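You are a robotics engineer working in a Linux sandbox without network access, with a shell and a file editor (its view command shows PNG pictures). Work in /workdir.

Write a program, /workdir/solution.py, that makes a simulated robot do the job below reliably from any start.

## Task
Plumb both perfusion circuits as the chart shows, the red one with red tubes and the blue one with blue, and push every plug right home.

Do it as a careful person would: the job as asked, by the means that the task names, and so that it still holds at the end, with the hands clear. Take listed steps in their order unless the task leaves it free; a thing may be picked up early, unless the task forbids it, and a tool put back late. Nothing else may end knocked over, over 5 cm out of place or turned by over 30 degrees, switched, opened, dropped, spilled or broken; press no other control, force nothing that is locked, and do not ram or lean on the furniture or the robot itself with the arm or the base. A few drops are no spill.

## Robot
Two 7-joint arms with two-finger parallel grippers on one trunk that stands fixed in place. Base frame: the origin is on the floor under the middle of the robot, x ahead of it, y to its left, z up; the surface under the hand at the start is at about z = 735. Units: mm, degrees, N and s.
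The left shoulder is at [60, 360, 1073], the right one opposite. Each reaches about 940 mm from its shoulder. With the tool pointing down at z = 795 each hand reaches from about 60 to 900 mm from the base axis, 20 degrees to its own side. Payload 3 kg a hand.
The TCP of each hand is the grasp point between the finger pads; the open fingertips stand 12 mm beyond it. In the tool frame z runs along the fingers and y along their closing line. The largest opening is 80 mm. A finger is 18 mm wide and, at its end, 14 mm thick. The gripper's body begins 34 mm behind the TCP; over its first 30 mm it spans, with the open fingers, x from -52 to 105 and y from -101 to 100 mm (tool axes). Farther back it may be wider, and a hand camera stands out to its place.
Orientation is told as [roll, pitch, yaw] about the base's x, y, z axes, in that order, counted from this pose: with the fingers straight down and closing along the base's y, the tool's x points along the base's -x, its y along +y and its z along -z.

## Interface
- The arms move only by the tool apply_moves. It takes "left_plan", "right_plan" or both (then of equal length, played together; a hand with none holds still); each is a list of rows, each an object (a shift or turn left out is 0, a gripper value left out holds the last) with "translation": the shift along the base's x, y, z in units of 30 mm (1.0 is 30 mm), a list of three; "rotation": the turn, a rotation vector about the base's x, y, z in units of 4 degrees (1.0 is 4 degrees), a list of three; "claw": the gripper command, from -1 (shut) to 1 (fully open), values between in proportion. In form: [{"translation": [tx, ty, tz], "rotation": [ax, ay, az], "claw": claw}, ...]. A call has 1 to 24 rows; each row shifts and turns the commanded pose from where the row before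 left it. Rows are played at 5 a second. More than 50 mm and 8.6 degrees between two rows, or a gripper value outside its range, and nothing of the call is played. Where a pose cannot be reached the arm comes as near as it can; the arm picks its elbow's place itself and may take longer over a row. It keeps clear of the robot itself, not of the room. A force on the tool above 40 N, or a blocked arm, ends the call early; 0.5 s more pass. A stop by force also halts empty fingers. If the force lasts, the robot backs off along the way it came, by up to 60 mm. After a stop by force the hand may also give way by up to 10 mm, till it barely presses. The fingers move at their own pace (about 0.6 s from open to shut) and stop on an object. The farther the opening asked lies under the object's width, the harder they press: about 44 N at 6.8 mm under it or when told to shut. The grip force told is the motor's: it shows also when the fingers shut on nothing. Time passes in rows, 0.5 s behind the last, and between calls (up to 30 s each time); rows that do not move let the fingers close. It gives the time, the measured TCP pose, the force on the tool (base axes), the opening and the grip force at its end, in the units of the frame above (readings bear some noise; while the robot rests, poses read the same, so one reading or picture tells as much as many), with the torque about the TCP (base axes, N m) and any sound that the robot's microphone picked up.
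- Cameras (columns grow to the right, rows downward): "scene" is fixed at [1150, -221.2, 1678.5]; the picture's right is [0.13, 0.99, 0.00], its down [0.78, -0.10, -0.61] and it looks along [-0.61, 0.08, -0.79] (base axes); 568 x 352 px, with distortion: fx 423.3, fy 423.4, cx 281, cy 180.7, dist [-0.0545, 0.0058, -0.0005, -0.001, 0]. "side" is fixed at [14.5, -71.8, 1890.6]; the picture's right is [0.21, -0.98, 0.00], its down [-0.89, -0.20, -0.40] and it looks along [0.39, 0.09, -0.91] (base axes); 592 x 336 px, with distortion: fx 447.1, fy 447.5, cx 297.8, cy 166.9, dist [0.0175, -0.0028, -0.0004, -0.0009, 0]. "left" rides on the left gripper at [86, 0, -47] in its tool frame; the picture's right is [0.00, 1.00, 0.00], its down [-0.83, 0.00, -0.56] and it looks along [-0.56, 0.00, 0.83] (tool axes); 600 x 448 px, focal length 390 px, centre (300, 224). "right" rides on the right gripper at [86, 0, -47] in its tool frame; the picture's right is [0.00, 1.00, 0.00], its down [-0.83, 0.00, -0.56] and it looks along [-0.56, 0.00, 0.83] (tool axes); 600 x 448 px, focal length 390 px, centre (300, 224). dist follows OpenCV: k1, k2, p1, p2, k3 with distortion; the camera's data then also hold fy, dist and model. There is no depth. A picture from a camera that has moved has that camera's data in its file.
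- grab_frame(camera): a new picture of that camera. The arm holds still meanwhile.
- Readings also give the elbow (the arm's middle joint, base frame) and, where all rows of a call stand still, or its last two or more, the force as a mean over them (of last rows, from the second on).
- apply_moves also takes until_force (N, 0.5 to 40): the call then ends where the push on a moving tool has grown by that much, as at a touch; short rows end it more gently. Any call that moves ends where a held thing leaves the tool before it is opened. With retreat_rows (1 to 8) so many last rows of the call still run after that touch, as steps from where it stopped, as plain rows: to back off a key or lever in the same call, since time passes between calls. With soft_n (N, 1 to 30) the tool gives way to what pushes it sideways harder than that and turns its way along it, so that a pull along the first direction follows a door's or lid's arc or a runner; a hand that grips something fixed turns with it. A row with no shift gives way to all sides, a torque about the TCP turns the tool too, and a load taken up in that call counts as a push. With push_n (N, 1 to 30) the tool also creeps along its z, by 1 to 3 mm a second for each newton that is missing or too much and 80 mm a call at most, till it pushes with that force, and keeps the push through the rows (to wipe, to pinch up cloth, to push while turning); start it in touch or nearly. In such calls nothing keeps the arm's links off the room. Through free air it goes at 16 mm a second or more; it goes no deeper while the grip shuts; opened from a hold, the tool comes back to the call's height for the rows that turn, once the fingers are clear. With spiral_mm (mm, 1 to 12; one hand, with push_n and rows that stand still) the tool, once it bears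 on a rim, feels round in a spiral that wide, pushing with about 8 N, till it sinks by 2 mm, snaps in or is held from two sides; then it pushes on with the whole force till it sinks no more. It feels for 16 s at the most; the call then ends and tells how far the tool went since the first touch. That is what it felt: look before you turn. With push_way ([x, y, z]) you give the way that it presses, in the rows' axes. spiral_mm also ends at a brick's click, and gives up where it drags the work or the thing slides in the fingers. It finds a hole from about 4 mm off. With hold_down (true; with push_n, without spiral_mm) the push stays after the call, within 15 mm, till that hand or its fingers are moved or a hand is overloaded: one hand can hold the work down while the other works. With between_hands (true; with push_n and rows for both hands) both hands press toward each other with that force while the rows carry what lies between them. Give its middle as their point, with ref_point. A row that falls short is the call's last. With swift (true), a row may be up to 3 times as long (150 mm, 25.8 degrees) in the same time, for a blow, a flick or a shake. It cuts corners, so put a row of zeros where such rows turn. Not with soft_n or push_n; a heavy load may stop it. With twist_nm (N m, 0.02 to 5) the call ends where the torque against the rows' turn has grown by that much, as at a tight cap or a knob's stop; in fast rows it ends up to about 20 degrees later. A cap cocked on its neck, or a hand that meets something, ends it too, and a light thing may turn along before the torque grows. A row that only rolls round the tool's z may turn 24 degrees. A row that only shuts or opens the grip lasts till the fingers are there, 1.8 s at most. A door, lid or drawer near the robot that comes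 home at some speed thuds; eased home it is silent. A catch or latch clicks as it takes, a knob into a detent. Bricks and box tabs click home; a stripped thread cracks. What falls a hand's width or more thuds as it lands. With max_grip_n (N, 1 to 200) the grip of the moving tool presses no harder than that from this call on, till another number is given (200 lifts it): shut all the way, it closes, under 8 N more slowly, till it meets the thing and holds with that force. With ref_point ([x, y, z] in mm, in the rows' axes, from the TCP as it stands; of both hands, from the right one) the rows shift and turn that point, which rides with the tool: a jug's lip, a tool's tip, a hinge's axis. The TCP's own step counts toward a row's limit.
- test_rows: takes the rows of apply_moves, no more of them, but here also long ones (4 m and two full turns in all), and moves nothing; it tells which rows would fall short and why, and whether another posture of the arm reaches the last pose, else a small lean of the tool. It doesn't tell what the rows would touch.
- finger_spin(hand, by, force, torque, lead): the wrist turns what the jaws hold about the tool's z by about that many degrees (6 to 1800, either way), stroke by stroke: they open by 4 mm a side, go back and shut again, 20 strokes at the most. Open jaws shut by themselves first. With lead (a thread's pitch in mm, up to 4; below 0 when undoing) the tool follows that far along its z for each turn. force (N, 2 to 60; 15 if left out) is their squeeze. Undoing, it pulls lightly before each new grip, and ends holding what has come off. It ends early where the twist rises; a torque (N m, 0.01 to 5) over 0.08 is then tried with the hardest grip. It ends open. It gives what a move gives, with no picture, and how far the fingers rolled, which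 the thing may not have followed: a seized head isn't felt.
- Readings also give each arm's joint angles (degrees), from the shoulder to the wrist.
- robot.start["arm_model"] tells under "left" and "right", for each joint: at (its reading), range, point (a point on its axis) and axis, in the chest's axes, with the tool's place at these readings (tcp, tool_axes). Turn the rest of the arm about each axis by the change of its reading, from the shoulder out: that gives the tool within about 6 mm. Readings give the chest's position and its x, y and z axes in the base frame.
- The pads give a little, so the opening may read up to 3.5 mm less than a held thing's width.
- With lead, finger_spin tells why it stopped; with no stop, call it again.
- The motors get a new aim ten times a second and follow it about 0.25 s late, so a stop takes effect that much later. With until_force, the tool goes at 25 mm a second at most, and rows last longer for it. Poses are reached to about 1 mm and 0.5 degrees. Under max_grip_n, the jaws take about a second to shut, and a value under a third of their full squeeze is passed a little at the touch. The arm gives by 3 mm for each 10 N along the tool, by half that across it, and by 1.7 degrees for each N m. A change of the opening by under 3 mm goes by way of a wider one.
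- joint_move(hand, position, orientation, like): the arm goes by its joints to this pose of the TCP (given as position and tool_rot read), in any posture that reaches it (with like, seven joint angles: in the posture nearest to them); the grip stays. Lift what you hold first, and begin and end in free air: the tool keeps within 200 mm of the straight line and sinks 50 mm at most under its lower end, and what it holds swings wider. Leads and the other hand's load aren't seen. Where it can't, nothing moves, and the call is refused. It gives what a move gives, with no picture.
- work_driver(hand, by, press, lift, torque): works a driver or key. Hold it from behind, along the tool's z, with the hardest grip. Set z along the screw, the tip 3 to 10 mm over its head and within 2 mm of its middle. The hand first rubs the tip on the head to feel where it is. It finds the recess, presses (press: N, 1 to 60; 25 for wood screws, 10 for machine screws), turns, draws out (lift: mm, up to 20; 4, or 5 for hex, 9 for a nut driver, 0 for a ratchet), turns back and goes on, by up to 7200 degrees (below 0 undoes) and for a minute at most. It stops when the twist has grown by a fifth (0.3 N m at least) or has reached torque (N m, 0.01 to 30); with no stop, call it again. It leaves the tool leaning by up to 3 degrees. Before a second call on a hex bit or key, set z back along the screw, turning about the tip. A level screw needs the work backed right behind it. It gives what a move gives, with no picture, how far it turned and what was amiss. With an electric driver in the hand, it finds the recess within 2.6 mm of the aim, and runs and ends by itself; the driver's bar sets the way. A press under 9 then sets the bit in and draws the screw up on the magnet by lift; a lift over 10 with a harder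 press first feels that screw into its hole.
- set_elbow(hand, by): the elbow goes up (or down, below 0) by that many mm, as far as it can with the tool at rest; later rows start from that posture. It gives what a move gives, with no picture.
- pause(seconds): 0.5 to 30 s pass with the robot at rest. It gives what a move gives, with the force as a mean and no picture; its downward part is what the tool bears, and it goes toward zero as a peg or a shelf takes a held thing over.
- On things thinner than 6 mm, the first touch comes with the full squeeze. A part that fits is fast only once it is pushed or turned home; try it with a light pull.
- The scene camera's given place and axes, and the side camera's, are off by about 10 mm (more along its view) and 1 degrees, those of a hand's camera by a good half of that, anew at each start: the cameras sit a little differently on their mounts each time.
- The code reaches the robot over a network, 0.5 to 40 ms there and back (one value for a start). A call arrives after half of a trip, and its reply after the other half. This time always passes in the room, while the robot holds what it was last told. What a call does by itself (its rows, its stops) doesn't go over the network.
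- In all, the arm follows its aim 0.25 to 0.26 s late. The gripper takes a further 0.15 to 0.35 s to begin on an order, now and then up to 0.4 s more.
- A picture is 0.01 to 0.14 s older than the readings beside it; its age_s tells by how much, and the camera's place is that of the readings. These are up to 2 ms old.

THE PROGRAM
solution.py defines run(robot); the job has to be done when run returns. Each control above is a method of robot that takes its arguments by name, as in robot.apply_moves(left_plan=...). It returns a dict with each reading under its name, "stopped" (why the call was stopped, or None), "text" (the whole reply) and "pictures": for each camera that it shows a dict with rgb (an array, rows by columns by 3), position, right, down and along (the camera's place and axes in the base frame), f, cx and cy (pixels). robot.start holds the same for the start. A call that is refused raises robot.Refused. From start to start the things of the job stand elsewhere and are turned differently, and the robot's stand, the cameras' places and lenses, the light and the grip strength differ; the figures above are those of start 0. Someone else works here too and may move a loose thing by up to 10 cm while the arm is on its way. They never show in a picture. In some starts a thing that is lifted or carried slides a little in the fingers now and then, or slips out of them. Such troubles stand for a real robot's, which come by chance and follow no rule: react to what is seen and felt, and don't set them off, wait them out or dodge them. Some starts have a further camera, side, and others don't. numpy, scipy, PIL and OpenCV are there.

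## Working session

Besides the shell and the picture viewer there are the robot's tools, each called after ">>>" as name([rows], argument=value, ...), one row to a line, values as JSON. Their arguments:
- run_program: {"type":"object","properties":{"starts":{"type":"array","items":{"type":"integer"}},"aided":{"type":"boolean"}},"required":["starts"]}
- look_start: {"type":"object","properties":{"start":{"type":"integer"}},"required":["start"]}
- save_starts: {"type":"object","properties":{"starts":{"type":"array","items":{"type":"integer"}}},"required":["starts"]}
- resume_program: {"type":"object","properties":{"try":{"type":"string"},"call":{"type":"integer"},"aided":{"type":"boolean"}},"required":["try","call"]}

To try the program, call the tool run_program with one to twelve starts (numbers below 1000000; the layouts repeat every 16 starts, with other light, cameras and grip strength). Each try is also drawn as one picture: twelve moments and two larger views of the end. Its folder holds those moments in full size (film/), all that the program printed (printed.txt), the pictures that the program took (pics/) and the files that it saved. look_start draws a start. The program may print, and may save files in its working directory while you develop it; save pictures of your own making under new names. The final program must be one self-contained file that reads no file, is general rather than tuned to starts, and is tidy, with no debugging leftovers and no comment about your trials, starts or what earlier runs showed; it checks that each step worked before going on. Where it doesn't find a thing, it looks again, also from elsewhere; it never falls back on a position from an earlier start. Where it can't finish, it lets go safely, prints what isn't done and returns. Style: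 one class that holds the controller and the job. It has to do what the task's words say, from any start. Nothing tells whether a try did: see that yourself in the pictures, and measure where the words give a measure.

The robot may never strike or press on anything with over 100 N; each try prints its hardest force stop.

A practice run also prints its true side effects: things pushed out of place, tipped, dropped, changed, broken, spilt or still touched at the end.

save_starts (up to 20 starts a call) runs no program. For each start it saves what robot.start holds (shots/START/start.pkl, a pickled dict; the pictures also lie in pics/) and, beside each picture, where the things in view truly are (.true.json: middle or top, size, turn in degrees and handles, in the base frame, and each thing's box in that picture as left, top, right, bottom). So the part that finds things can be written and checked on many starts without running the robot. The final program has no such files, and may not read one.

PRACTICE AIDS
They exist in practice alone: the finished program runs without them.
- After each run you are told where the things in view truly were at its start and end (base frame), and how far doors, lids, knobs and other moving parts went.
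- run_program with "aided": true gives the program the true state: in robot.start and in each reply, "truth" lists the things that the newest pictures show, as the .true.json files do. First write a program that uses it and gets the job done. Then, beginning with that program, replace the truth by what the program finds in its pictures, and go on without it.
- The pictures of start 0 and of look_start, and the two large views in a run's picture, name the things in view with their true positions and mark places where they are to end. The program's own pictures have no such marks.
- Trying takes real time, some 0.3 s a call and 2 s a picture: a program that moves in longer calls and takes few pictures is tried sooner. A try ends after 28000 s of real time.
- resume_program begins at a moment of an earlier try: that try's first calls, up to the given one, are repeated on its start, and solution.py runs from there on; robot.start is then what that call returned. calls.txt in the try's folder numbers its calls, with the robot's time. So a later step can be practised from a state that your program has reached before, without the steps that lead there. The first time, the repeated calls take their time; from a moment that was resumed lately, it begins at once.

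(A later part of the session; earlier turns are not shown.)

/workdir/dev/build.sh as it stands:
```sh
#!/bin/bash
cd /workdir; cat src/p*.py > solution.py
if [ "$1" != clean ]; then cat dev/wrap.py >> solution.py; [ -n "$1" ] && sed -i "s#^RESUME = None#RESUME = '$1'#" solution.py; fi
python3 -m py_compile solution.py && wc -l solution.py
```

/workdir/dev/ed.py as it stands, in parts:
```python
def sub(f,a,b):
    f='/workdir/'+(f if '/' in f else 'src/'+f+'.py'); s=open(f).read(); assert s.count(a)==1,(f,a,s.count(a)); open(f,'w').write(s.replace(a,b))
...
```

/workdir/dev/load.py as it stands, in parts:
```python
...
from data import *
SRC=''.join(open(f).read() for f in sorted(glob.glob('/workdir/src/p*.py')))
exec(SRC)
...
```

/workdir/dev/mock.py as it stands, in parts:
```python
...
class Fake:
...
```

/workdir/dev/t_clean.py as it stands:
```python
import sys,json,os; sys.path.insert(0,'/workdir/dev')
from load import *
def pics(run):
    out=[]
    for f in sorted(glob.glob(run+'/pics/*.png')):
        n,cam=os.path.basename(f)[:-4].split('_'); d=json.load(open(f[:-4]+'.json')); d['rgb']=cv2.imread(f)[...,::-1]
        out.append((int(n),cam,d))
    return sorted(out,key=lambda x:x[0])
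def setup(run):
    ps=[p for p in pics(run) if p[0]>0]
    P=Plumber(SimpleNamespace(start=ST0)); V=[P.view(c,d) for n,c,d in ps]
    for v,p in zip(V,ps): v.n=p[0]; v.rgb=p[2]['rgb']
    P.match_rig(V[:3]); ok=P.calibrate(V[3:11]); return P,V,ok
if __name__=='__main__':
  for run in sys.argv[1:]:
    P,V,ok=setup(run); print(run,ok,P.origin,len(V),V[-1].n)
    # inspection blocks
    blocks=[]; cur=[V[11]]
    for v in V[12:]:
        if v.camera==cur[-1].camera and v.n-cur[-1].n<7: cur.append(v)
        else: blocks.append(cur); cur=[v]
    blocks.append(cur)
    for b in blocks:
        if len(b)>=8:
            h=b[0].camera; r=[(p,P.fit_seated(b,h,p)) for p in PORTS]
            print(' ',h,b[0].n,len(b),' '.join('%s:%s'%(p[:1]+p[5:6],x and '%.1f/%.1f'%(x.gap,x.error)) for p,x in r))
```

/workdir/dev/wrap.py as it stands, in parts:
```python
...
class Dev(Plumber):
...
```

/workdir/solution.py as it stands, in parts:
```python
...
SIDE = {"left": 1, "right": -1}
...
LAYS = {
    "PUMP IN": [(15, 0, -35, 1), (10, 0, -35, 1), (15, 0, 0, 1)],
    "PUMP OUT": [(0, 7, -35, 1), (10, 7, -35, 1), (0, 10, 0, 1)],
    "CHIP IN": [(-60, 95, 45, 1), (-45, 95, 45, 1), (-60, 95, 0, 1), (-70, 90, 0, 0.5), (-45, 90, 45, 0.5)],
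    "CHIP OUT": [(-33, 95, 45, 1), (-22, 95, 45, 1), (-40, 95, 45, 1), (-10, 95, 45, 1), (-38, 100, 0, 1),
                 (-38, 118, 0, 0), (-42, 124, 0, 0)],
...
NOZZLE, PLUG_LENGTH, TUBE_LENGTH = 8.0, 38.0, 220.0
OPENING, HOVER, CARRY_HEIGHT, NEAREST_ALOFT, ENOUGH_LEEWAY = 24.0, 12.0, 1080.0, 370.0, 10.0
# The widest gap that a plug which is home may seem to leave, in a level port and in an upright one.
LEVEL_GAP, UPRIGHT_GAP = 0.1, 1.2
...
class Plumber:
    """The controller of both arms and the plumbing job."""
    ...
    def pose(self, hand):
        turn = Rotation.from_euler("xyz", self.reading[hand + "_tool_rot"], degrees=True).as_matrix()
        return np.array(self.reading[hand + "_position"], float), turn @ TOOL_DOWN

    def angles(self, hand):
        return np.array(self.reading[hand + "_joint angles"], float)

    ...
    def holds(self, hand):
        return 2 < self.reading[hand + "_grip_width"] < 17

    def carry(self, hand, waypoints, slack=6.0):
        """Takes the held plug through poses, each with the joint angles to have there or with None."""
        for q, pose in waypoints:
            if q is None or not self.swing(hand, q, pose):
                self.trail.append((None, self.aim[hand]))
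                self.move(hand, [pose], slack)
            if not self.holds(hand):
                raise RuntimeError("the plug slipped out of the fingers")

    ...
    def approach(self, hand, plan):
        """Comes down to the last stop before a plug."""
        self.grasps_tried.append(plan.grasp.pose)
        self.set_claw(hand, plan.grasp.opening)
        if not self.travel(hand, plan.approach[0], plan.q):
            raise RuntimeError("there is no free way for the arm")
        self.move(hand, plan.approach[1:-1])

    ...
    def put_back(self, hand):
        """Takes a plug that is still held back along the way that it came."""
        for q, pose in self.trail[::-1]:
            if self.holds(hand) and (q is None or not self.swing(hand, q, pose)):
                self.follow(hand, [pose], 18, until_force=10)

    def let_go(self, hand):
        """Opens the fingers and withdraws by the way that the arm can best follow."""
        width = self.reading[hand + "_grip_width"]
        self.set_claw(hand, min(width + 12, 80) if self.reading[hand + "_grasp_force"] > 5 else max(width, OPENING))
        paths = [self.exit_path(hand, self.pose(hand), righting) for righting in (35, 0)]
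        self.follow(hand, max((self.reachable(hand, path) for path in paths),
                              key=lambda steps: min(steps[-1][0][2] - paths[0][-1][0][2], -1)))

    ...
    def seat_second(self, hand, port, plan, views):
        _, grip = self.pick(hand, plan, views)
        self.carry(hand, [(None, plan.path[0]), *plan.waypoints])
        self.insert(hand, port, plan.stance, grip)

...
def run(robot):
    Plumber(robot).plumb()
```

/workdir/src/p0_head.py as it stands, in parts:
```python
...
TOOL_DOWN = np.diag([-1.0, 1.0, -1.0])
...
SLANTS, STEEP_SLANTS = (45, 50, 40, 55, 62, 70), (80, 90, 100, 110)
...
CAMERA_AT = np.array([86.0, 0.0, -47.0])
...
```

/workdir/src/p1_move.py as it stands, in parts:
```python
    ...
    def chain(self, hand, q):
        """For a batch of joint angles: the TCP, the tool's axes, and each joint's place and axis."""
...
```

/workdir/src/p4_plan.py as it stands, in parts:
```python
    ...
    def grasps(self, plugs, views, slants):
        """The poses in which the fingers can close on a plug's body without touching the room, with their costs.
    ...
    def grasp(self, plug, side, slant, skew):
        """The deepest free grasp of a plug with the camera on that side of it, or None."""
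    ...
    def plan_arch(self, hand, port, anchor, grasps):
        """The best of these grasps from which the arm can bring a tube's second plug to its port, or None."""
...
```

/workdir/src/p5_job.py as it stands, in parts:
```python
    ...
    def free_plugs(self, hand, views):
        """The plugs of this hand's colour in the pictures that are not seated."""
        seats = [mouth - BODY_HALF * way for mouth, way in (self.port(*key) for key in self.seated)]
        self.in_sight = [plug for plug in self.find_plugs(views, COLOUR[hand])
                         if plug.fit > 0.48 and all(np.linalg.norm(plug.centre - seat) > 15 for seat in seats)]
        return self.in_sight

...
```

>>> resume_program(try="032_start134", call=581)

```text
start 134: the program ran to its end; ended at 1049 s after 0 calls; force stops 0; side effects: pf blue0 a is still touched; picture: runs/033_start134/film.png
truly, at the start (base frame, mm): red tube middle [429.0, 121.0, 739.0]; red plug middle [298.0, 125.0, 741.0], turned -92.0 degrees; red plug middle [560.0, 117.0, 741.0], turned -92.0 degrees; red tube middle [452.0, 170.0, 739.0]; red plug middle [321.0, 165.0, 741.0], turned -88.0 degrees; red plug middle [583.0, 176.0, 741.0], turned -88.0 degrees; red tube middle [552.0, 227.0, 739.0]; red plug middle [422.0, 244.0, 741.0], turned -98.0 degrees; red plug middle [682.0, 209.0, 741.0], turned -98.0 degrees; red tube middle [508.0, 300.0, 739.0]; red plug middle [391.0, 359.0, 741.0], turned -117.0 degrees; red plug middle [625.0, 241.0, 741.0], turned -117.0 degrees; blue tube middle [461.0, -402.0, 739.0]; blue plug middle [330.0, -407.0, 741.0], turned -88.0 degrees; blue plug middle [592.0, -397.0, 741.0], turned -88.0 degrees; blue tube middle [521.0, -475.0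, 739.0]
truly, at the end (base frame, mm): red tube middle [474.0, -122.0, 796.0]; red plug middle [553.0, -109.0, 785.0], turned 90.0 degrees; red plug middle [445.0, -120.0, 792.0], turned 90.0 degrees; red tube middle [537.0, -14.0, 836.0]; red plug middle [585.0, 35.0, 830.0], turned -156.0 degrees; red plug middle [553.0, -61.0, 785.0], turned -90.0 degrees; red tube middle [418.0, -87.0, 838.0]; red plug middle [360.0, -60.0, 784.0], turned -31.0 degrees; red plug middle [445.0, -76.0, 792.0], turned 87.0 degrees; red tube middle [407.0, 8.0, 873.0]; red plug middle [455.0, 35.0, 830.0], turned -178.0 degrees; red plug middle [360.0, -4.0, 784.0], turned 125.0 degrees; blue tube middle [401.0, -384.0, 875.0]; blue plug middle [455.0, -480.0, 922.0], turned -33.0 degrees; blue plug middle [362.0, -300.0, 786.0], turned 48.0 degrees; blue tube middle [425.0, -216.0, 826.0]
time: 1048.7
right_position: [448.5, -475.1, 932.7]
right_tool_rot: [-11.2, 8.5, 125.3]
right_force: [-1.7, 3.0, -3.3]
right_wrist_torque: [-0.06, -0.03, -0.02]
right_grip_width: 12.5
right_grasp_force: 41.0
right_joint angles: [22.4, -18.7, -45.9, 162.1, -24.8, 19.6, -127.0]
right_elbow: [38.8, -433.1, 1391.3]
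```

>>> resume_program(try="032_start134", call=582)

```text
start 134: the program ran to its end; ended at 1051 s after 0 calls; force stops 0; side effects: pf blue0 a is still touched; picture: runs/034_start134/film.png
truly, at the start (base frame, mm): red tube middle [429.0, 121.0, 739.0]; red plug middle [298.0, 125.0, 741.0], turned -92.0 degrees; red plug middle [560.0, 117.0, 741.0], turned -92.0 degrees; red tube middle [452.0, 170.0, 739.0]; red plug middle [321.0, 165.0, 741.0], turned -88.0 degrees; red plug middle [583.0, 176.0, 741.0], turned -88.0 degrees; red tube middle [552.0, 227.0, 739.0]; red plug middle [422.0, 244.0, 741.0], turned -98.0 degrees; red plug middle [682.0, 209.0, 741.0], turned -98.0 degrees; red tube middle [508.0, 300.0, 739.0]; red plug middle [391.0, 359.0, 741.0], turned -117.0 degrees; red plug middle [625.0, 241.0, 741.0], turned -117.0 degrees; blue tube middle [461.0, -402.0, 739.0]; blue plug middle [330.0, -407.0, 741.0], turned -88.0 degrees; blue plug middle [592.0, -397.0, 741.0], turned -88.0 degrees; blue tube middle [521.0, -475.0, 739.0]
truly, at the end (base frame, mm): red tube middle [474.0, -122.0, 796.0]; red plug middle [553.0, -109.0, 785.0], turned 90.0 degrees; red plug middle [445.0, -120.0, 792.0], turned 90.0 degrees; red tube middle [537.0, -14.0, 836.0]; red plug middle [585.0, 35.0, 830.0], turned -156.0 degrees; red plug middle [553.0, -61.0, 785.0], turned -90.0 degrees; red tube middle [418.0, -87.0, 838.0]; red plug middle [360.0, -60.0, 784.0], turned -31.0 degrees; red plug middle [445.0, -76.0, 792.0], turned 87.0 degrees; red tube middle [407.0, 8.0, 873.0]; red plug middle [455.0, 35.0, 830.0], turned -178.0 degrees; red plug middle [360.0, -4.0, 784.0], turned 125.0 degrees; blue tube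 middle [368.0, -363.0, 852.0]; blue plug middle [402.0, -465.0, 812.0], turned -33.0 degrees; blue plug middle [360.0, -296.0, 787.0], turned 54.0 degrees; blue tube middle [425.0, -216.0, 826.0]
time: 1050.9
right_position: [397.6, -459.9, 823.4]
right_tool_rot: [-4.3, 2.6, 121.3]
right_force: [0.0, -0.5, -0.4]
right_wrist_torque: [0.0, 0.02, 0.0]
right_grip_width: 12.5
right_grasp_force: 41.0
right_joint angles: [63.9, -47.5, -100.8, 158.9, -85.2, 43.1, -83.4]
right_elbow: [25.8, -614.1, 1275.3]
```

```bash
cd /workdir && cp final_032.py solution.py
```

```text
(no output)
```

```bash
cd /workdir && grep -h "posture differs" runs/02[4-9]*/dev.txt runs/03[01]*/dev.txt | head -20; grep -l "posture differs" runs/*/dev.txt; cat > dev/t_c4.py <<'EOF'
from t_clean import *
P,V,ok=setup('runs/032_start134')
mid=np.array([22.4, -18.7, -45.9, 162.1, -24.8, 19.6, -127.0]); end=np.array([63.9, -47.5, -100.8, 158.9, -85.2, 43.1, -83.4])
q=np.array([2*mid-end,mid,end]); print(q); t=P.chain('right',q); print(t[0]); print([Rotation.from_matrix(r@TOOL_DOWN).as_euler('xyz',degrees=True) for r in t[1]])
print(P.model['right']['range'])
v=[v for v in V if v.n==634][0]; R=v.axes@np.linalg.inv(np.array([[0,1,0],[-.83,0,-.56],[-.56,0,.83]]).T); print(v.eye-R@CAMERA_AT,Rotation.from_matrix(R@TOOL_DOWN).as_euler('xyz',degrees=True))
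b=[v for v in V if 618<=v.n<=629]
P.seated={k for k in P.port_offset if k!=('right','WASTE')}
plug=P.free_plugs('right',b)[0]
for k in range(4):
    pl=P.plan_arch('right','WASTE','CHIP OUT',P.grasps([plug],b,SLANTS))
    print('plan',pl.grasp.slant,pl.leeway,pl.q,[a[0] for a in pl.approach])
    Q=np.array([w[0] for w in pl.waypoints]); print(Q[[0,1,-1]])
EOF
python3 dev/t_c4.py; cat dev/mock.py
```

```text
[192 t357]     posture differs [ 30.1   2.8  15.8 133.3  16.1  41.8  93.8] [ 46.    2.7  -0.3 133.1  17.3  42.3  92.9]
[194 t362]     posture differs [  27.4   -0.2   18.6  138.4  -28.4   34.1 -101.5] [  42.2   -0.2    3.8  138.4  -28.6   34.2 -101.5]
[251 t516]     posture differs [ 39.7   1.1  14.9 136.  -29.2  38.3 -93. ] [ 53.7   1.    0.9 136.1 -28.5  38.  -93.6]
[68 t130]     posture differs [ 25.7  -0.9  34.9 137.8 -27.8  39.9 -88.3] [ 48.8  -0.8  11.8 137.9 -28.3  39.9 -88. ]
[322 t628]     posture differs [ 11.2  -0.6  -9.5 131.4  28.6  66.3 -63.6] [ 63.8  -1.1 -62.  131.3  27.6  66.1 -62.8]
[65 t129]     posture differs [ 40.2  -3.2  11.5 141.7 -28.4  35.5 -96. ] [ 54.3  -3.2  -2.6 141.6 -29.4  36.  -95.3]
[199 t387]     posture differs [ 36.3   1.2  18.2 136.1 -28.9  37.8 -93.3] [ 53.2   1.2   1.3 136.  -28.6  37.8 -93.8]
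[252 t514]     posture differs [ 36.8   1.3  17.7 136.  -29.2  37.9 -93.3] [ 56.1   1.2  -1.6 136.1 -28.5  37.8 -93.8]
[181 t349]     posture differs [  71.8    0.3  -32.7  122.5   -6.6   48.7 -143.9] [  85.3    0.6  -46.1  122.3   -6.5   49.  -144.1]
[66 t127]     posture differs [ 93.   -1.1 -32.4 137.9 -29.1  40.5 -87.8] [ 60.5  -1.    0.1 138.  -28.5  40.  -87.9]
[193 t374]     posture differs [  30.3   -0.1   15.8  138.2  -29.    34.3 -101. ] [  45.6   -0.1    0.5  138.2  -28.5   34.3 -101.5]
[414 t821]     posture differs [  61.4    0.2  -66.6  139.5   30.7   45.2 -140.9] [  75.9    0.9  -81.1  139.4   31.2   45.5 -141. ]
[576 t1082]     posture differs [-50.8  -2.1  49.1 145.5  36.5  11.2 -93.7] [-38.5  -1.9  36.7 145.7  35.1  10.9 -92.8]
[263 t513]     posture differs [  31.3    0.    14.7  138.2  -29.1   34.2 -100.6] [  45.4    0.     0.7  138.   -28.5   34.5 -101.1]
[350 t701]     posture differs [  34.4    0.    11.6  138.1  -28.7   34.3 -101.2] [  47.9    0.    -1.8  138.   -28.5   34.5 -101.1]
[884 t1817]     posture differs [ -31.9    0.9   13.9  135.8    5.5   24.5 -193. ] [ -54.     1.3   35.9  135.6    4.7   24.6 -192.4]
[1182 t2370]     posture differs [  12.1    2.6   11.3  139.   -41.    25.9 -101.8] [  26.9    2.6   -3.5  139.   -39.5   25.8 -102.7]
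[1416 t2794]     posture differs [ 11.7   0.1 -18.2 129.5  11.5  58.2  46.9] [ -2.8   0.1  -3.7 129.4  11.4  58.2  47. ]
[1420 t2804]     posture differs [ 11.2  -0.3  15.  131.7  -7.   51.4 -58.8] [ 26.   -0.3   0.2 131.6  -6.9  51.6 -59.2]
[1461 t2918]     posture differs [ 11.4   0.  -17.8 129.5  11.3  58.   47.2] [ -5.4   0.1  -1.1 129.4  11.4  58.2  47. ]
runs/013_start36/dev.txt
runs/013_start42/dev.txt
runs/015_start37/dev.txt
runs/015_start38/dev.txt
runs/015_start39/dev.txt
runs/015_start40/dev.txt
runs/015_start41/dev.txt
runs/015_start43/dev.txt
runs/019_start44/dev.txt
runs/019_start55/dev.txt
runs/019_start59/dev.txt
runs/021_start50/dev.txt
runs/021_start51/dev.txt
runs/021_start52/dev.txt
runs/021_start60/dev.txt
runs/022_start64/dev.txt
runs/022_start65/dev.txt
runs/022_start69/dev.txt
runs/022_start72/dev.txt
runs/022_start73/dev.txt
runs/022_start77/dev.txt
runs/023_start80/dev.txt
runs/023_start81/dev.txt
runs/023_start82/dev.txt
runs/023_start83/dev.txt
runs/023_start84/dev.txt
runs/023_start90/dev.txt
runs/023_start92/dev.txt
runs/025_start100/dev.txt
runs/025_start85/dev.txt
runs/025_start86/dev.txt
runs/025_start87/dev.txt
runs/025_start88/dev.txt
runs/025_start91/dev.txt
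runs/025_start93/dev.txt
runs/025_start95/dev.txt
runs/026_start24/dev.txt
runs/026_start26/dev.txt
runs/028_start101/dev.txt
runs/028_start102/dev.txt
runs/028_start96/dev.txt
runs/028_start97/dev.txt
runs/028_start98/dev.txt
runs/028_start99/dev.txt
runs/029_start103/dev.txt
runs/029_start104/dev.txt
runs/029_start105/dev.txt
runs/029_start113/dev.txt
runs/029_start115/dev.txt
runs/030_start126/dev.txt
runs/030_start129/dev.txt
runs/030_start131/dev.txt
runs/031_start21/dev.txt
[[ -19.1   10.1    9.   165.3   35.6   -3.9 -170.6]
 [  22.4  -18.7  -45.9  162.1  -24.8   19.6 -127. ]
 [  63.9  -47.5 -100.8  158.9  -85.2   43.1  -83.4]]
[[ 394.  -472.8  799.6]
 [ 448.9 -474.5  933. ]
 [ 397.2 -459.5  823.4]]
[array([ -5.1,   6.1, 124.3]), array([-11.2,   8.5, 125.3]), array([ -4.3,   2.6, 121.3])]
[[-164.  164.]
 [ -99.   99.]
 [-164.  164.]
 [   6.  174.]
 [-164.  164.]
 [ -33.  179.]
 [-209.  119.]]
[ 381.9 -483.5  809.8] [ -4.7   6.4 124. ]
plan 45 7.592748473291522 [ 58.9 -33.6 -92.5 158.3 -69.8  35.9 -96.1] [array([ 407. , -488.3,  854.6]), array([ 379.3, -478.1,  834.6]), array([ 379.3, -478.1,  809.6]), array([ 389.3, -484.8,  755.9])]
[[  72.3  -25.2 -105.7  160.2  -82.7   23.1  -78.1]
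 [  65.2  -25.7  -94.4  160.9  -64.7   26.4  -87.7]
 [  76.2  -58.6 -105.4  153.8  -29.4   31.9  -85. ]]
plan 45 7.56470985642693 [ 58.9 -30.4 -92.3 158.6 -67.2  33.2 -97.6] [array([ 407. , -488.3,  854.6]), array([ 379.3, -478.1,  834.6]), array([ 379.3, -478.1,  809.6]), array([ 389.3, -484.8,  755.9])]
[[  75.3  -21.  -108.2  160.5  -79.9   19.2  -79.2]
 [  65.4  -21.4  -93.8  161.7  -59.5   22.8  -91. ]
 [  76.9  -56.4 -105.1  154.1  -25.3   30.9  -87.8]]
plan 45 7.4576045706978675 [ 58.9 -28.8 -92.1 158.8 -65.7  31.8 -98.4] [array([ 407. , -488.3,  854.6]), array([ 379.3, -478.1,  834.6]), array([ 379.3, -478.1,  809.6]), array([ 389.3, -484.8,  755.9])]
[[  77.3  -18.9 -109.8  160.7  -78.1   17.1  -80. ]
 [  65.4  -19.6  -93.4  162.   -57.1   21.3  -92.6]
 [  77.1  -55.4 -105.   154.2  -23.5   30.5  -89.2]]
plan 50 10.079208565479064 [ 58.2 -43.1 -92.9 157.  -72.9  44.5 -96.4] [array([ 405.9, -491.3,  855.3]), array([ 382.1, -482.2,  835.3]), array([ 382.1, -482.2,  810.3]), array([ 389.5, -485. ,  755.9])]
[[  66.3  -39.2 -102.2  159.   -80.8   35.3  -84.8]
 [  64.1  -41.1  -95.7  158.4  -68.8   39.5  -88.5]
 [  73.5  -68.2 -107.3  152.1  -35.9   36.4  -82.5]]
# dry run of solution.py (dev build) on a kinematic fake with injected mishaps: mock.py rigx rigy seed p
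import sys,os,pickle,copy,time
os.makedirs('/tmp/mock',exist_ok=True); os.chdir('/tmp/mock'); time.sleep=lambda t:None
exec(open('/workdir/solution.py').read())
ST0=pickle.load(open('/workdir/shots/0/start.pkl','rb')); rig=[float(sys.argv[1]),float(sys.argv[2]),735.]; R=np.random.default_rng(int(sys.argv[3])); PF=float(sys.argv[4])
class Fake:
    class Refused(Exception): pass
    def __init__(s): s.start=ST0; s.r={k:v for k,v in ST0.items() if k not in('pictures','arm_model')}; s.K=Plumber(s)
    def out(s,text='',stopped=None): return dict(copy.deepcopy(s.r),text=text,stopped=stopped)
    def put(s,h,pose,q): s.r[h+'_position']=list(pose[0]); s.r[h+'_tool_rot']=list(Rotation.from_matrix(pose[1]@TOOL_DOWN).as_euler('xyz',degrees=True)); s.r[h+'_joint angles']=list(q); s.K.reading=s.r
    def grab_frame(s,camera): return dict(s.out(),pictures={camera:ST0['pictures'][camera]})
    def joint_move(s,hand,position,orientation,like):
        if R.random()<PF/10: raise s.Refused('no')
        s.put(hand,(position,Rotation.from_euler('xyz',orientation,degrees=True).as_matrix()@TOOL_DOWN),like)
        if 2<s.r[hand+'_grip_width']<17 and R.random()<PF/20: s.r[hand+'_grip_width']=0; return s.out('','lost')
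        return s.out()
    def apply_moves(s,left_plan=None,right_plan=None,**kw):
        h='left' if left_plan else 'right'; s.K.reading=s.r; p,T=s.K.pose(h); q=s.K.angles(h)[None]
        for row in left_plan or right_plan:
            t,w=np.array(row.get('translation',[0,0,0])),np.array(row.get('rotation',[0,0,0])); assert np.linalg.norm(t)*30<=50 and np.linalg.norm(w)*4<=8.6
            p=p+30*t; T=Rotation.from_rotvec(4*w,degrees=True).as_matrix()@T; q,_=s.K.converge(h,q,(p,T),3)
            if 'claw' in row: s.r[h+'_grip_width']=(row['claw']+1)*40 or (12 if R.random()>PF/2 else 0)
        s.put(h,(p,T),q[0])
        return s.out('heard: snap' if 'spiral_mm' in kw and R.random()>PF*2 else 'heard: pop' if R.random()<PF/50 else '')
def mk(P,h,u,v,head,tilt):
    a=P.heading(h,head)*np.cos(np.radians(tilt))-UP*np.sin(np.radians(tilt)); tip=P.place(h,(u,v,1.3 if tilt else 6.7)); return SimpleNamespace(tip=tip,axis=a,centre=tip-19*a,fit=.8,last_fit=.9)
def survey(s): s.origin=np.array(rig)
def find_plugs(s,views,colour):
    h,port,other=s.extra['step']; n=R.normal(size=3)
    if R.random()<PF: return []
    if 'plan_second' in s.stack or (h,other) in s.seated:
        u,v,hd,t={'PUMP IN':(-188,92,0,30),'PUMP OUT':(-190,45,0,30),'CHIP IN':(-80,277,102,48),'CHIP OUT':(-30,325,115,40)}.get(other,(-100,250,90,30))
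        return [mk(s,h,u+4*n[0],v+4*n[1],hd+8*n[2],t)]
    u,v,a=R.uniform(-30,70),R.uniform(250,420),R.normal()*12; c,d=148*np.cos(np.radians(a)),148*np.sin(np.radians(a))
    return [mk(s,h,u-c,max(v+d,245),a,0),mk(s,h,u+c,max(v-d,245),a+180,0)]
Dev.survey=survey; Plumber.find_plugs=find_plugs; Plumber.tube_fit=lambda s,h,v,a,p:1.0*('plan_second' in s.stack)
def fit_plug(s,views,colour,centre,axis): return SimpleNamespace(centre=centre,axis=axis,tip=centre+19*axis,fit=.8,last_fit=.9 if R.random()>PF/2 else 0)
Plumber.fit_plug=fit_plug
def inspect(s,h):
    s.look_from(h,RIG_OUTLOOKS[0][:1])
    if R.random()<PF and (k:=[k for k in s.seated if k[0]==h]): key=k[R.integers(len(k))]; m,w=s.port(*key); s.proud[key]=SimpleNamespace(centre=m-13*w,axis=w,error=3)
Plumber.inspect=inspect
run(Fake())
```

```bash
cd /workdir && cat dev/rigs.json | head -c 900; echo; nproc; dev/build.sh && sed -e 's#^run(Fake())##' dev/mock.py > dev/mock2.py && cat >> dev/mock2.py <<'EOF'
SW=[]
_sw=Plumber.swing
def swing(s,hand,q,pose=None):
    if sys._getframe(1).f_code.co_name=='carry':
        t=s.chain(hand,np.linspace(s.angles(hand),q,3))[0]; SW.append((round(float(np.linalg.norm(t[1]-t[::2].mean(0))),1),int(np.abs(q-s.angles(hand)).max()),s.extra['step'][0][0]+s.extra['step'][1]))
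    return _sw(s,hand,q,pose)
Plumber.swing=swing
run(Fake()); print(sys.argv[1:3],len(SW),sorted(SW)[::-1][:6],[x for x in sorted(SW)[::-1] if x[2][1:] not in LAYS][:3])
EOF
for a in "475 -150" "525 -100" "575 -50" "625 -50" "475 -100" "625 -150"; do python3 dev/mock2.py $a 1 0 & done; wait; cp final_032.py solution.py
```

```text
{"0": [507.713107342214, -105.85521328639288, 0.00011595740033748578], "1": [624.6635565868371, -55.5047759591279, 0.00014151323540221623], "2": [503.52571480189755, -58.675365955728665, 0.00016045539977485105], "3": [529.4309386608365, 48.6378504769999, 0.00018693575387350667], "4": [560.7939848584954, -42.98017849413241, -8.825589417916688e-05], "5": [505.63168106481066, -57.509136383002854, 0.0003785119336535476], "6": [500.99667484600053, -143.9909376602538, 0.00011034146757680881], "7": [535.5523576012632, -73.98938204183287, -0.00016012124404555915], "8": [571.9131834557975, -47.395041041733535, 0.00014146724838261574], "9": [626.7977148376722, -92.46128865807734, 0.00014528861324555154], "10": [578.9064359533023, -6.608341003271793, 0.000755909419299112], "11": [477.5363784221844, -164.29292453521583, 5.104007631967183e-05], "12": [628.7334783866021, -38.60642246038108, 0.00025291
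2
1438 solution.py
Both circuits are plumbed and every plug is home.
seated 16 calls 566
['525', '-100'] 148 [(10.3, 38, 'rPUMP OUT'), (9.7, 39, 'lPUMP OUT'), (6.2, 14, 'lCHIP OUT'), (5.6, 21, 'lPUMP IN'), (5.4, 31, 'rPUMP IN'), (5.3, 22, 'rCHIP OUT')] [(4.7, 14, 'lTRAP OUT'), (4.3, 21, 'lFEED'), (4.0, 30, 'lTRAP OUT')]
Both circuits are plumbed and every plug is home.
seated 16 calls 576
['575', '-50'] 148 [(14.3, 42, 'rPUMP IN'), (7.3, 31, 'rPUMP OUT'), (6.7, 20, 'lCHIP OUT'), (6.2, 31, 'lPUMP OUT'), (5.8, 13, 'lCHIP OUT'), (5.7, 32, 'lTRAP OUT')] [(5.7, 32, 'lTRAP OUT'), (5.4, 25, 'lTRAP OUT'), (3.3, 15, 'lTRAP OUT')]
Both circuits are plumbed and every plug is home.
seated 16 calls 600
['625', '-50'] 154 [(9.1, 31, 'rPUMP IN'), (7.7, 33, 'rPUMP OUT'), (7.4, 31, 'rCHIP OUT'), (6.5, 24, 'rPUMP IN'), (6.4, 31, 'lPUMP OUT'), (5.6, 26, 'lTRAP OUT')] [(5.6, 26, 'lTRAP OUT'), (4.6, 20, 'lTRAP OUT'), (3.4, 13, 'lTRAP OUT')]
Both circuits are plumbed and every plug is home.
seated 16 calls 613
['625', '-150'] 154 [(15.8, 34, 'rPUMP IN'), (12.9, 30, 'rPUMP IN'), (12.5, 41, 'rPUMP OUT'), (7.1, 21, 'lPUMP OUT'), (5.9, 16, 'lTRAP OUT'), (5.8, 12, 'lTRAP OUT')] [(5.9, 16, 'lTRAP OUT'), (5.8, 12, 'lTRAP OUT'), (4.3, 21, 'rTRAP OUT')]
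Both circuits are plumbed and every plug is home.
seated 16 calls 600
['475', '-150'] 152 [(12.2, 17, 'lTRAP OUT'), (10.3, 36, 'rPUMP IN'), (8.9, 44, 'rPUMP OUT'), (7.9, 19, 'lTRAP OUT'), (7.7, 33, 'rPUMP IN'), (6.9, 18, 'rCHIP OUT')] [(12.2, 17, 'lTRAP OUT'), (7.9, 19, 'lTRAP OUT'), (6.1, 24, 'lFEED')]
Both circuits are plumbed and every plug is home.
seated 16 calls 641
['475', '-100'] 152 [(7.4, 40, 'rPUMP OUT'), (6.7, 18, 'rCHIP OUT'), (6.0, 24, 'lPUMP IN'), (5.3, 22, 'rCHIP OUT'), (5.1, 32, 'rPUMP IN'), (4.7, 22, 'lPUMP OUT')] [(3.9, 28, 'lFEED'), (2.7, 23, 'rWASTE'), (2.4, 39, 'lFEED')]
```

```bash
cd /workdir/dev && cat ed.py && python3 - <<'EOF'
from ed import *
import glob
f=[x for x in glob.glob('/workdir/src/p*.py') if 'def carry(' in open(x).read()][0].split('/')[-1][:-3]
sub(f,'''    def carry(self, hand, waypoints, slack=6.0):''','''    def steer(self, hand, q, pose):
        """Goes to a pose by the joints; False if no angles are given or the tool would stray from the straight line."""
        if q is None:
            return False
        start, halfway, end = self.chain(hand, np.linspace(self.angles(hand), q, 3))[0]
        return np.linalg.norm(halfway - (start + end) / 2) < WIDEST_SWERVE and self.swing(hand, q, pose)

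    def carry(self, hand, waypoints, slack=6.0):''')
sub(f,'''            if q is None or not self.swing(hand, q, pose):''','''            if not self.steer(hand, q, pose):''')
sub('p5_job','''if self.holds(hand) and (q is None or not self.swing(hand, q, pose)):''','''if self.holds(hand) and not self.steer(hand, q, pose):''')
sub('p0_head','''OPENING, HOVER, CARRY_HEIGHT, NEAREST_ALOFT, ENOUGH_LEEWAY = 24.0, 12.0, 1080.0, 370.0, 10.0
''','''OPENING, HOVER, CARRY_HEIGHT = 24.0, 12.0, 1080.0
NEAREST_ALOFT, ENOUGH_LEEWAY, WIDEST_SWERVE = 370.0, 10.0, 25.0
''')
EOF
cd /workdir && cat > dev/t_c5.py <<'EOF'
from t_clean import *
P,V,ok=setup('runs/032_start134')
b=[v for v in V if 618<=v.n<=629]
P.seated={k for k in P.port_offset if k!=('right','WASTE')}
plug=P.free_plugs('right',b)[0]
while True:
    pl=P.plan_arch('right','WASTE','CHIP OUT',P.grasps([plug],b,[50])); print(pl and (pl.q,pl.approach[-2][0]))
    if pl and pl.q[0]>30: break
st={k:v for k,v in P.__dict__.items() if k not in('robot','reading','model','aim')}; st['given']=(pl,b)
pickle.dump(st,open('/workdir/dev/st134.pkl','wb'))
EOF
python3 dev/t_c5.py && dev/build.sh /workdir/dev/st134.pkl && cat >> solution.py <<'EOF'
def run(robot):
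    d = Dev(robot); d.aim = {h: d.pose(h) for h in SIDE}; d.extra = dict(step=('right', 'WASTE', 'CHIP OUT')); plan, views = d.given
    print('at 574', d.angles('right'), d.pose('right')[0], 'plan', plan.q, plan.approach[0][0])
    a = Dev.act
    def act(s, name, **kw):
        r = a(s, name, **kw); print(name[:5], s.pose('right')[0], s.angles('right').round(), s.heard); return r
    Dev.act = act; d.travel = lambda *a: True
    try: d.seat_second('right', 'WASTE', plan, views)
    except RuntimeError as e: print('setback', e); d.put_back('right')
    d.let_go('right')
EOF
```

```text
def sub(f,a,b):
    f='/workdir/'+(f if '/' in f else 'src/'+f+'.py'); s=open(f).read(); assert s.count(a)==1,(f,a,s.count(a)); open(f,'w').write(s.replace(a,b))
def between(f,a,b,new):
    f='/workdir/'+(f if '/' in f else 'src/'+f+'.py'); s=open(f).read(); assert s.count(a)==1,(f,a,s.count(a)); i=s.index(a); j=s.index(b,i+1) if b else len(s); open(f,'w').write(s[:i]+new+s[j:])
(array([ 57.9, -50. , -92.9, 156.6, -77.1,  50.7, -94.6]), array([ 382.1, -482.2,  810.3]))
1446 solution.py
```

>>> resume_program(try="032_start134", call=574)

```text
start 134: the program ran to its end; ended at 1070 s after 25 calls; force stops 0; side effects: none; picture: runs/035_start134/film.png
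truly, at the start (base frame, mm): red tube middle [429.0, 121.0, 739.0]; red plug middle [298.0, 125.0, 741.0], turned -92.0 degrees; red plug middle [560.0, 117.0, 741.0], turned -92.0 degrees; red tube middle [452.0, 170.0, 739.0]; red plug middle [321.0, 165.0, 741.0], turned -88.0 degrees; red plug middle [583.0, 176.0, 741.0], turned -88.0 degrees; red tube middle [552.0, 227.0, 739.0]; red plug middle [422.0, 244.0, 741.0], turned -98.0 degrees; red plug middle [682.0, 209.0, 741.0], turned -98.0 degrees; red tube middle [508.0, 300.0, 739.0]; red plug middle [391.0, 359.0, 741.0], turned -117.0 degrees; red plug middle [625.0, 241.0, 741.0], turned -117.0 degrees; blue tube middle [461.0, -402.0, 739.0]; blue plug middle [330.0, -407.0, 741.0], turned -88.0 degrees; blue plug middle [592.0, -397.0, 741.0], turned -88.0 degrees; blue tube middle [521.0, -475.0, 739.0]
truly, at the end (base frame, mm): red tube middle [474.0, -122.0, 796.0]; red plug middle [553.0, -109.0, 785.0], turned 90.0 degrees; red plug middle [445.0, -120.0, 792.0], turned 90.0 degrees; red tube middle [537.0, -14.0, 836.0]; red plug middle [585.0, 35.0, 830.0], turned -156.0 degrees; red plug middle [553.0, -61.0, 785.0], turned -90.0 degrees; red tube middle [418.0, -87.0, 838.0]; red plug middle [360.0, -60.0, 784.0], turned -31.0 degrees; red plug middle [445.0, -76.0, 792.0], turned 87.0 degrees; red tube middle [407.0, 8.0, 873.0]; red plug middle [455.0, 35.0, 830.0], turned -178.0 degrees; red plug middle [360.0, -4.0, 784.0], turned 125.0 degrees; blue tube middle [413.0, -310.0, 870.0]; blue plug middle [455.0, -335.0, 830.0], turned -77.0 degrees; blue plug middle [360.0, -296.0, 784.0], turned 48.0 degrees; blue tube middle [425.0, -216.0, 826.0]
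at 574 [ 58.  -48.5 -92.9 156.7 -76.5  49.5 -94.8] [ 405.8 -491.4  854.7] plan [ 57.9 -50.  -92.9 156.6 -77.1  50.7 -94.6] [ 405.9 -491.3  855.3]
apply [ 405.8 -491.5  854.9] [ 58. -48. -93. 157. -76.  50. -95.] []
apply [ 382.2 -483.4  810. ] [ -13.    7.    3.  166.   43.   -2. -177.] []
grab_ [ 382.2 -483.4  810. ] [ -13.    7.    3.  166.   43.   -2. -177.] []
apply [ 386.3 -482.6  779. ] [ -35.   17.   25.  163.   47.  -11. -183.] []
apply [ 390.  -483.3  756.4] [ -38.   24.   26.  161.   43.  -16. -182.] []
apply [ 390.  -483.2  756.4] [ -38.   24.   26.  161.   43.  -16. -182.] []
grab_ [ 390.  -483.2  756.4] [ -38.   24.   26.  161.   43.  -16. -182.] []
apply [ 391.9 -473.   795.6] [ -14.   11.    6.  164.   47.   -3. -178.] []
apply [ 399.5 -460.3  824.7] [   8.    3.  -21.  166.   20.    7. -153.] []
apply [ 408.5 -448.3  847.3] [   9.   -2.  -23.  164.   12.   17. -143.] []
apply [ 419.8 -433.   863.7] [  10.   -4.  -23.  160.   16.   26. -142.] []
apply [ 429.6 -419.1  876.5] [  10.   -4.  -23.  157.   22.   35. -141.] []
apply [ 437.9 -404.3  884.9] [  11.   -4.  -24.  154.   30.   41. -142.] []
apply [ 444.5 -389.3  890.9] [  11.   -2.  -24.  151.   37.   47. -142.] []
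apply [ 449.1 -373.8  893.9] [  11.   -1.  -24.  150.   45.   52. -143.] []
apply [ 452.2 -361.   893.5] [  11.    1.  -24.  149.   52.   55. -145.] []
apply [ 454.7 -349.7  892. ] [  10.    2.  -24.  149.   58.   58. -147.] []
apply [ 455.2 -343.2  886.8] [  10.    4.  -24.  149.   62.   59. -148.] []
apply [ 455.2 -340.4  880.6] [  10.    6.  -24.  149.   64.   60. -150.] []
apply [ 454.6 -341.7  862.8] [  10.    9.  -24.  148.   67.   60. -153.] []
grab_ [ 454.6 -341.7  862.8] [  10.    9.  -24.  148.   67.   60. -153.] []
apply [ 452.6 -341.   853.9] [  13.   11.  -27.  148.   69.   61. -155.] []
apply [ 454.2 -340.6  843.7] [  12.   13.  -26.  147.   70.   62. -157.] ['snap']
apply [ 454.2 -340.6  843.7] [  12.   13.  -26.  147.   70.   62. -157.] ['snap']
apply [ 450.9 -381.3  953.1] [  10.  -15.  -20.  154.   27.   45. -115.] ['snap']
```

```bash
cd /workdir && dev/build.sh clean && awk 'length>120' solution.py | wc -l; diff final_032.py solution.py; cat runs/035*/dev.txt
```

```text
1331 solution.py
0
82c82,83
< OPENING, HOVER, CARRY_HEIGHT, NEAREST_ALOFT, ENOUGH_LEEWAY = 24.0, 12.0, 1080.0, 370.0, 10.0
---
> OPENING, HOVER, CARRY_HEIGHT = 24.0, 12.0, 1080.0
> NEAREST_ALOFT, ENOUGH_LEEWAY, WIDEST_SWERVE = 370.0, 10.0, 25.0
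384a386,392
>     def steer(self, hand, q, pose):
>         """Goes to a pose by the joints; False if no angles are given or the tool would stray from the straight line."""
>         if q is None:
>             return False
>         start, halfway, end = self.chain(hand, np.linspace(self.angles(hand), q, 3))[0]
>         return np.linalg.norm(halfway - (start + end) / 2) < WIDEST_SWERVE and self.swing(hand, q, pose)
> 
388c396
<             if q is None or not self.swing(hand, q, pose):
---
>             if not self.steer(hand, q, pose):
1171c1179
<             if self.holds(hand) and (q is None or not self.swing(hand, q, pose)):
---
>             if self.holds(hand) and not self.steer(hand, q, pose):
[7 t1046]   picked 0.77 w 12.3 
[23 t1066]     apply_moves ['the right tool went since the first touch: [0.1, 0.1, -5.8]', 'heard: snap', 'stopped in row 3 (right hand): it sank and bears again, or is held from two sides; the commanded pose is now the measured one']
[23 t1066]   in 7.6 -1.3 -0.3 w 12.3
```

>>> run_program(starts=[137,138,139,140,141])

```text
start 137: the program ran to its end; ended at 1287 s after 701 calls; force stops 0; side effects: none; picture: runs/036_start137/film.png
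truly, at the start (base frame, mm): red tube middle [696.0, 199.0, 739.0]; red plug middle [566.0, 186.0, 741.0], turned -85.0 degrees; red plug middle [827.0, 212.0, 741.0], turned -85.0 degrees; red tube middle [648.0, 205.0, 740.0]; red plug middle [517.0, 217.0, 741.0], turned -95.0 degrees; red plug middle [778.0, 194.0, 742.0], turned -95.0 degrees; red tube middle [623.0, 257.0, 740.0]; red plug middle [492.0, 264.0, 741.0], turned -93.0 degrees; red plug middle [754.0, 250.0, 742.0], turned -93.0 degrees; red tube middle [714.0, 262.0, 739.0]; red plug middle [587.0, 230.0, 741.0], turned -78.0 degrees; red plug middle [841.0, 294.0, 741.0], turned -76.0 degrees; blue tube middle [712.0, -417.0, 739.0]; blue plug middle [584.0, -441.0, 741.0], turned -73.0 degrees; blue plug middle [842.0, -413.0, 741.0], turned -92.0 degrees; blue tube middle [657.0, -427.0, 739.0]
truly, at the end (base frame, mm): red tube middle [569.0, -39.0, 836.0]; red plug middle [595.0, -26.0, 792.0], turned -107.0 degrees; red plug middle [510.0, -10.0, 784.0], turned 150.0 degrees; red tube middle [624.0, -73.0, 796.0]; red plug middle [703.0, -59.0, 785.0], turned 90.0 degrees; red plug middle [595.0, -70.0, 792.0], turned 90.0 degrees; red tube middle [683.0, 38.0, 834.0]; red plug middle [703.0, -11.0, 785.0], turned 91.0 degrees; red plug middle [735.0, 85.0, 830.0], turned 7.0 degrees; red tube middle [559.0, 55.0, 873.0]; red plug middle [605.0, 85.0, 830.0], turned -179.0 degrees; red plug middle [510.0, 46.0, 784.0], turned 122.0 degrees; blue tube middle [559.0, -258.0, 874.0]; blue plug middle [510.0, -246.0, 784.0], turned -122.0 degrees; blue plug middle [605.0, -285.0, 830.0], turned -180.0 degrees; blue tube middle [568.0, -161.0, 837.0]
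Both circuits are plumbed and every plug is home.

start 138: the program ran to its end; ended at 1148 s after 650 calls; force stops 0; side effects: none; picture: runs/036_start138/film.png
truly, at the start (base frame, mm): red tube middle [535.0, 273.0, 739.0]; red plug middle [405.0, 261.0, 741.0], turned -85.0 degrees; red plug middle [666.0, 286.0, 741.0], turned -85.0 degrees; red tube middle [614.0, 338.0, 739.0]; red plug middle [486.0, 309.0, 741.0], turned -75.0 degrees; red plug middle [743.0, 355.0, 741.0], turned -86.0 degrees; red tube middle [535.0, 353.0, 739.0]; red plug middle [405.0, 341.0, 741.0], turned -82.0 degrees; red plug middle [666.0, 364.0, 741.0], turned -84.0 degrees; red tube middle [605.0, 448.0, 739.0]; red plug middle [480.0, 486.0, 741.0], turned -107.0 degrees; red plug middle [731.0, 411.0, 741.0], turned -107.0 degrees; blue tube middle [631.0, -279.0, 739.0]; blue plug middle [503.0, -254.0, 741.0], turned -103.0 degrees; blue plug middle [761.0, -297.0, 741.0], turned -95.0 degrees; blue tube middle [582.0, -309.0, 739.0]
truly, at the end (base frame, mm): red tube middle [574.0, 25.0, 812.0]; red plug middle [545.0, 30.0, 792.0], turned -90.0 degrees; red plug middle [653.0, 41.0, 785.0], turned -90.0 degrees; red tube middle [517.0, 62.0, 837.0]; red plug middle [460.0, 90.0, 784.0], turned -29.0 degrees; red plug middle [545.0, 74.0, 792.0], turned 86.0 degrees; red tube middle [635.0, 136.0, 836.0]; red plug middle [653.0, 89.0, 785.0], turned 90.0 degrees; red plug middle [685.0, 185.0, 830.0], turned 6.0 degrees; red tube middle [508.0, 157.0, 873.0]; red plug middle [460.0, 146.0, 784.0], turned -58.0 degrees; red plug middle [555.0, 185.0, 830.0], turned 1.0 degrees; blue tube middle [518.0, -60.0, 837.0]; blue plug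 middle [545.0, -74.0, 792.0], turned -68.0 degrees; blue plug middle [460.0, -90.0, 784.0], turned 29.0 degrees; blue tube middle [634.0, -136.0, 836.0]
red CHIP OUT: there is no free way to bring the tube down
Both circuits are plumbed and every plug is home.

start 139: the program ran to its end; ended at 3177 s after 1733 calls; force stops 0; side effects: none; picture: runs/036_start139/film.png
truly, at the start (base frame, mm): red tube middle [427.0, 131.0, 739.0]; red plug middle [296.0, 131.0, 741.0], turned -90.0 degrees; red plug middle [558.0, 132.0, 742.0], turned -88.0 degrees; red tube middle [508.0, 131.0, 739.0]; red plug middle [380.0, 162.0, 741.0], turned -103.0 degrees; red plug middle [635.0, 101.0, 741.0], turned -103.0 degrees; red tube middle [505.0, 203.0, 739.0]; red plug middle [374.0, 201.0, 741.0], turned -89.0 degrees; red plug middle [636.0, 205.0, 741.0], turned -89.0 degrees; red tube middle [463.0, 311.0, 739.0]; red plug middle [340.0, 356.0, 741.0], turned -110.0 degrees; red plug middle [586.0, 266.0, 741.0], turned -110.0 degrees; blue tube middle [495.0, -418.0, 739.0]; blue plug middle [364.0, -418.0, 741.0], turned -90.0 degrees; blue plug middle [626.0, -418.0, 741.0], turned -90.0 degrees; blue tube middle [516.0, -468.0, 739.0]
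truly, at the end (base frame, mm): red tube middle [537.0, -14.0, 834.0]; red plug middle [553.0, -61.0, 785.0], turned 90.0 degrees; red plug middle [585.0, 35.0, 830.0], turned 27.0 degrees; red tube middle [416.0, -89.0, 837.0]; red plug middle [360.0, -60.0, 784.0], turned -32.0 degrees; red plug middle [445.0, -76.0, 792.0], turned 72.0 degrees; red tube middle [474.0, -127.0, 792.0]; red plug middle [553.0, -109.0, 785.0], turned 90.0 degrees; red plug middle [445.0, -120.0, 792.0], turned 90.0 degrees; red tube middle [408.0, 8.0, 873.0]; red plug middle [360.0, -4.0, 784.0], turned -58.0 degrees; red plug middle [455.0, 35.0, 830.0], turned 0.0 degrees; blue tube middle [340.0, -372.0, 787.0]; blue plug middle [359.0, -462.0, 744.0], turned 128.0 degrees; blue plug middle [360.0, -296.0, 784.0], turned 50.0 degrees; blue tube middle [537.0, -286.0, 839.0]
blue TRAP OUT: there is no free way to bring the tube down
blue TRAP OUT: the plug is not where it was seen
blue TRAP OUT: the plug is not where it was seen
blue TRAP OUT: there is no free way to bring the tube down
blue WASTE: the plug in the port is out of reach
blue WASTE: the plug in the port is out of reach
blue WASTE: the plug in the port is out of reach
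blue WASTE: the plug in the port is out of reach
blue WASTE: the plug in the port is out of reach
blue WASTE: the plug in the port is out of reach
blue WASTE: the plug in the port is out of reach
blue WASTE: the plug in the port is out of reach
blue WASTE: the plug in the port is out of reach
blue WASTE: the plug in the port is out of reach
Not done: blue TRAP OUT, blue WASTE

start 140: the program ran to its end; ended at 1202 s after 673 calls; force stops 0; side effects: none; picture: runs/036_start140/film.png
truly, at the start (base frame, mm): red tube middle [684.0, 190.0, 739.0]; red plug middle [554.0, 198.0, 741.0], turned -94.0 degrees; red plug middle [815.0, 182.0, 741.0], turned -94.0 degrees; red tube middle [665.0, 254.0, 739.0]; red plug middle [536.0, 278.0, 741.0], turned -100.0 degrees; red plug middle [793.0, 230.0, 741.0], turned -100.0 degrees; red tube middle [618.0, 320.0, 739.0]; red plug middle [487.0, 328.0, 741.0], turned -93.0 degrees; red plug middle [748.0, 313.0, 741.0], turned -93.0 degrees; red tube middle [586.0, 358.0, 739.0]; red plug middle [455.0, 361.0, 741.0], turned -92.0 degrees; red plug middle [717.0, 354.0, 741.0], turned -92.0 degrees; blue tube middle [653.0, -333.0, 739.0]; blue plug middle [526.0, -301.0, 741.0], turned -100.0 degrees; blue plug middle [775.0, -379.0, 741.0], turned -114.0 degrees; blue tube middle [680.0, -332.0, 740.0]
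truly, at the end (base frame, mm): red tube middle [566.0, 12.0, 836.0]; red plug middle [510.0, 40.0, 784.0], turned -30.0 degrees; red plug middle [595.0, 24.0, 792.0], turned 85.0 degrees; red tube middle [558.0, 104.0, 872.0]; red plug middle [605.0, 135.0, 830.0], turned 175.0 degrees; red plug middle [510.0, 96.0, 784.0], turned 123.0 degrees; red tube middle [624.0, -23.0, 795.0]; red plug middle [703.0, -9.0, 785.0], turned 91.0 degrees; red plug middle [595.0, -20.0, 792.0], turned 91.0 degrees; red tube middle [684.0, 86.0, 837.0]; red plug middle [703.0, 39.0, 785.0], turned 90.0 degrees; red plug middle [735.0, 135.0, 830.0], turned 7.0 degrees; blue tube middle [559.0, -206.0, 873.0]; blue plug middle [605.0, -235.0, 830.0], turned 28.0 degrees; blue plug middle [510.0, -196.0, 784.0], turned 60.0 degrees; blue tube middle [566.0, -111.0, 838.0]
Both circuits are plumbed and every plug is home.

start 141: the program ran to its end; ended at 1110 s after 615 calls; force stops 0; side effects: none; picture: runs/036_start141/film.png
truly, at the start (base frame, mm): red tube middle [594.0, 212.0, 739.0]; red plug middle [463.0, 219.0, 741.0], turned -93.0 degrees; red plug middle [725.0, 204.0, 741.0], turned -93.0 degrees; red tube middle [660.0, 262.0, 739.0]; red plug middle [529.0, 276.0, 741.0], turned -96.0 degrees; red plug middle [790.0, 247.0, 741.0], turned -96.0 degrees; red tube middle [628.0, 356.0, 739.0]; red plug middle [497.0, 345.0, 741.0], turned -84.0 degrees; red plug middle [758.0, 369.0, 741.0], turned -83.0 degrees; red tube middle [564.0, 342.0, 740.0]; red plug middle [438.0, 305.0, 741.0], turned -74.0 degrees; red plug middle [689.0, 379.0, 742.0], turned -73.0 degrees; blue tube middle [559.0, -315.0, 739.0]; blue plug middle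 [429.0, -331.0, 741.0], turned -83.0 degrees; blue plug middle [689.0, -298.0, 741.0], turned -83.0 degrees; blue tube middle [619.0, -404.0, 739.0]
truly, at the end (base frame, mm): red tube middle [516.0, 12.0, 838.0]; red plug middle [460.0, 40.0, 784.0], turned -30.0 degrees; red plug middle [545.0, 24.0, 792.0], turned 80.0 degrees; red tube middle [507.0, 108.0, 873.0]; red plug middle [460.0, 96.0, 784.0], turned -55.0 degrees; red plug middle [555.0, 135.0, 830.0], turned 2.0 degrees; red tube middle [575.0, -23.0, 793.0]; red plug middle [653.0, -9.0, 785.0], turned 90.0 degrees; red plug middle [545.0, -20.0, 792.0], turned 90.0 degrees; red tube middle [634.0, 86.0, 838.0]; red plug middle [653.0, 39.0, 785.0], turned 90.0 degrees; red plug middle [685.0, 135.0, 830.0], turned -1.0 degrees; blue tube middle [580.0, -64.0, 793.0]; blue plug middle [653.0, -91.0, 785.0], turned 89.0 degrees; blue plug middle [545.0, -80.0, 792.0], turned 94.0 degrees; blue tube middle [517.0, -110.0, 839.0]
Both circuits are plumbed and every plug is home.
```

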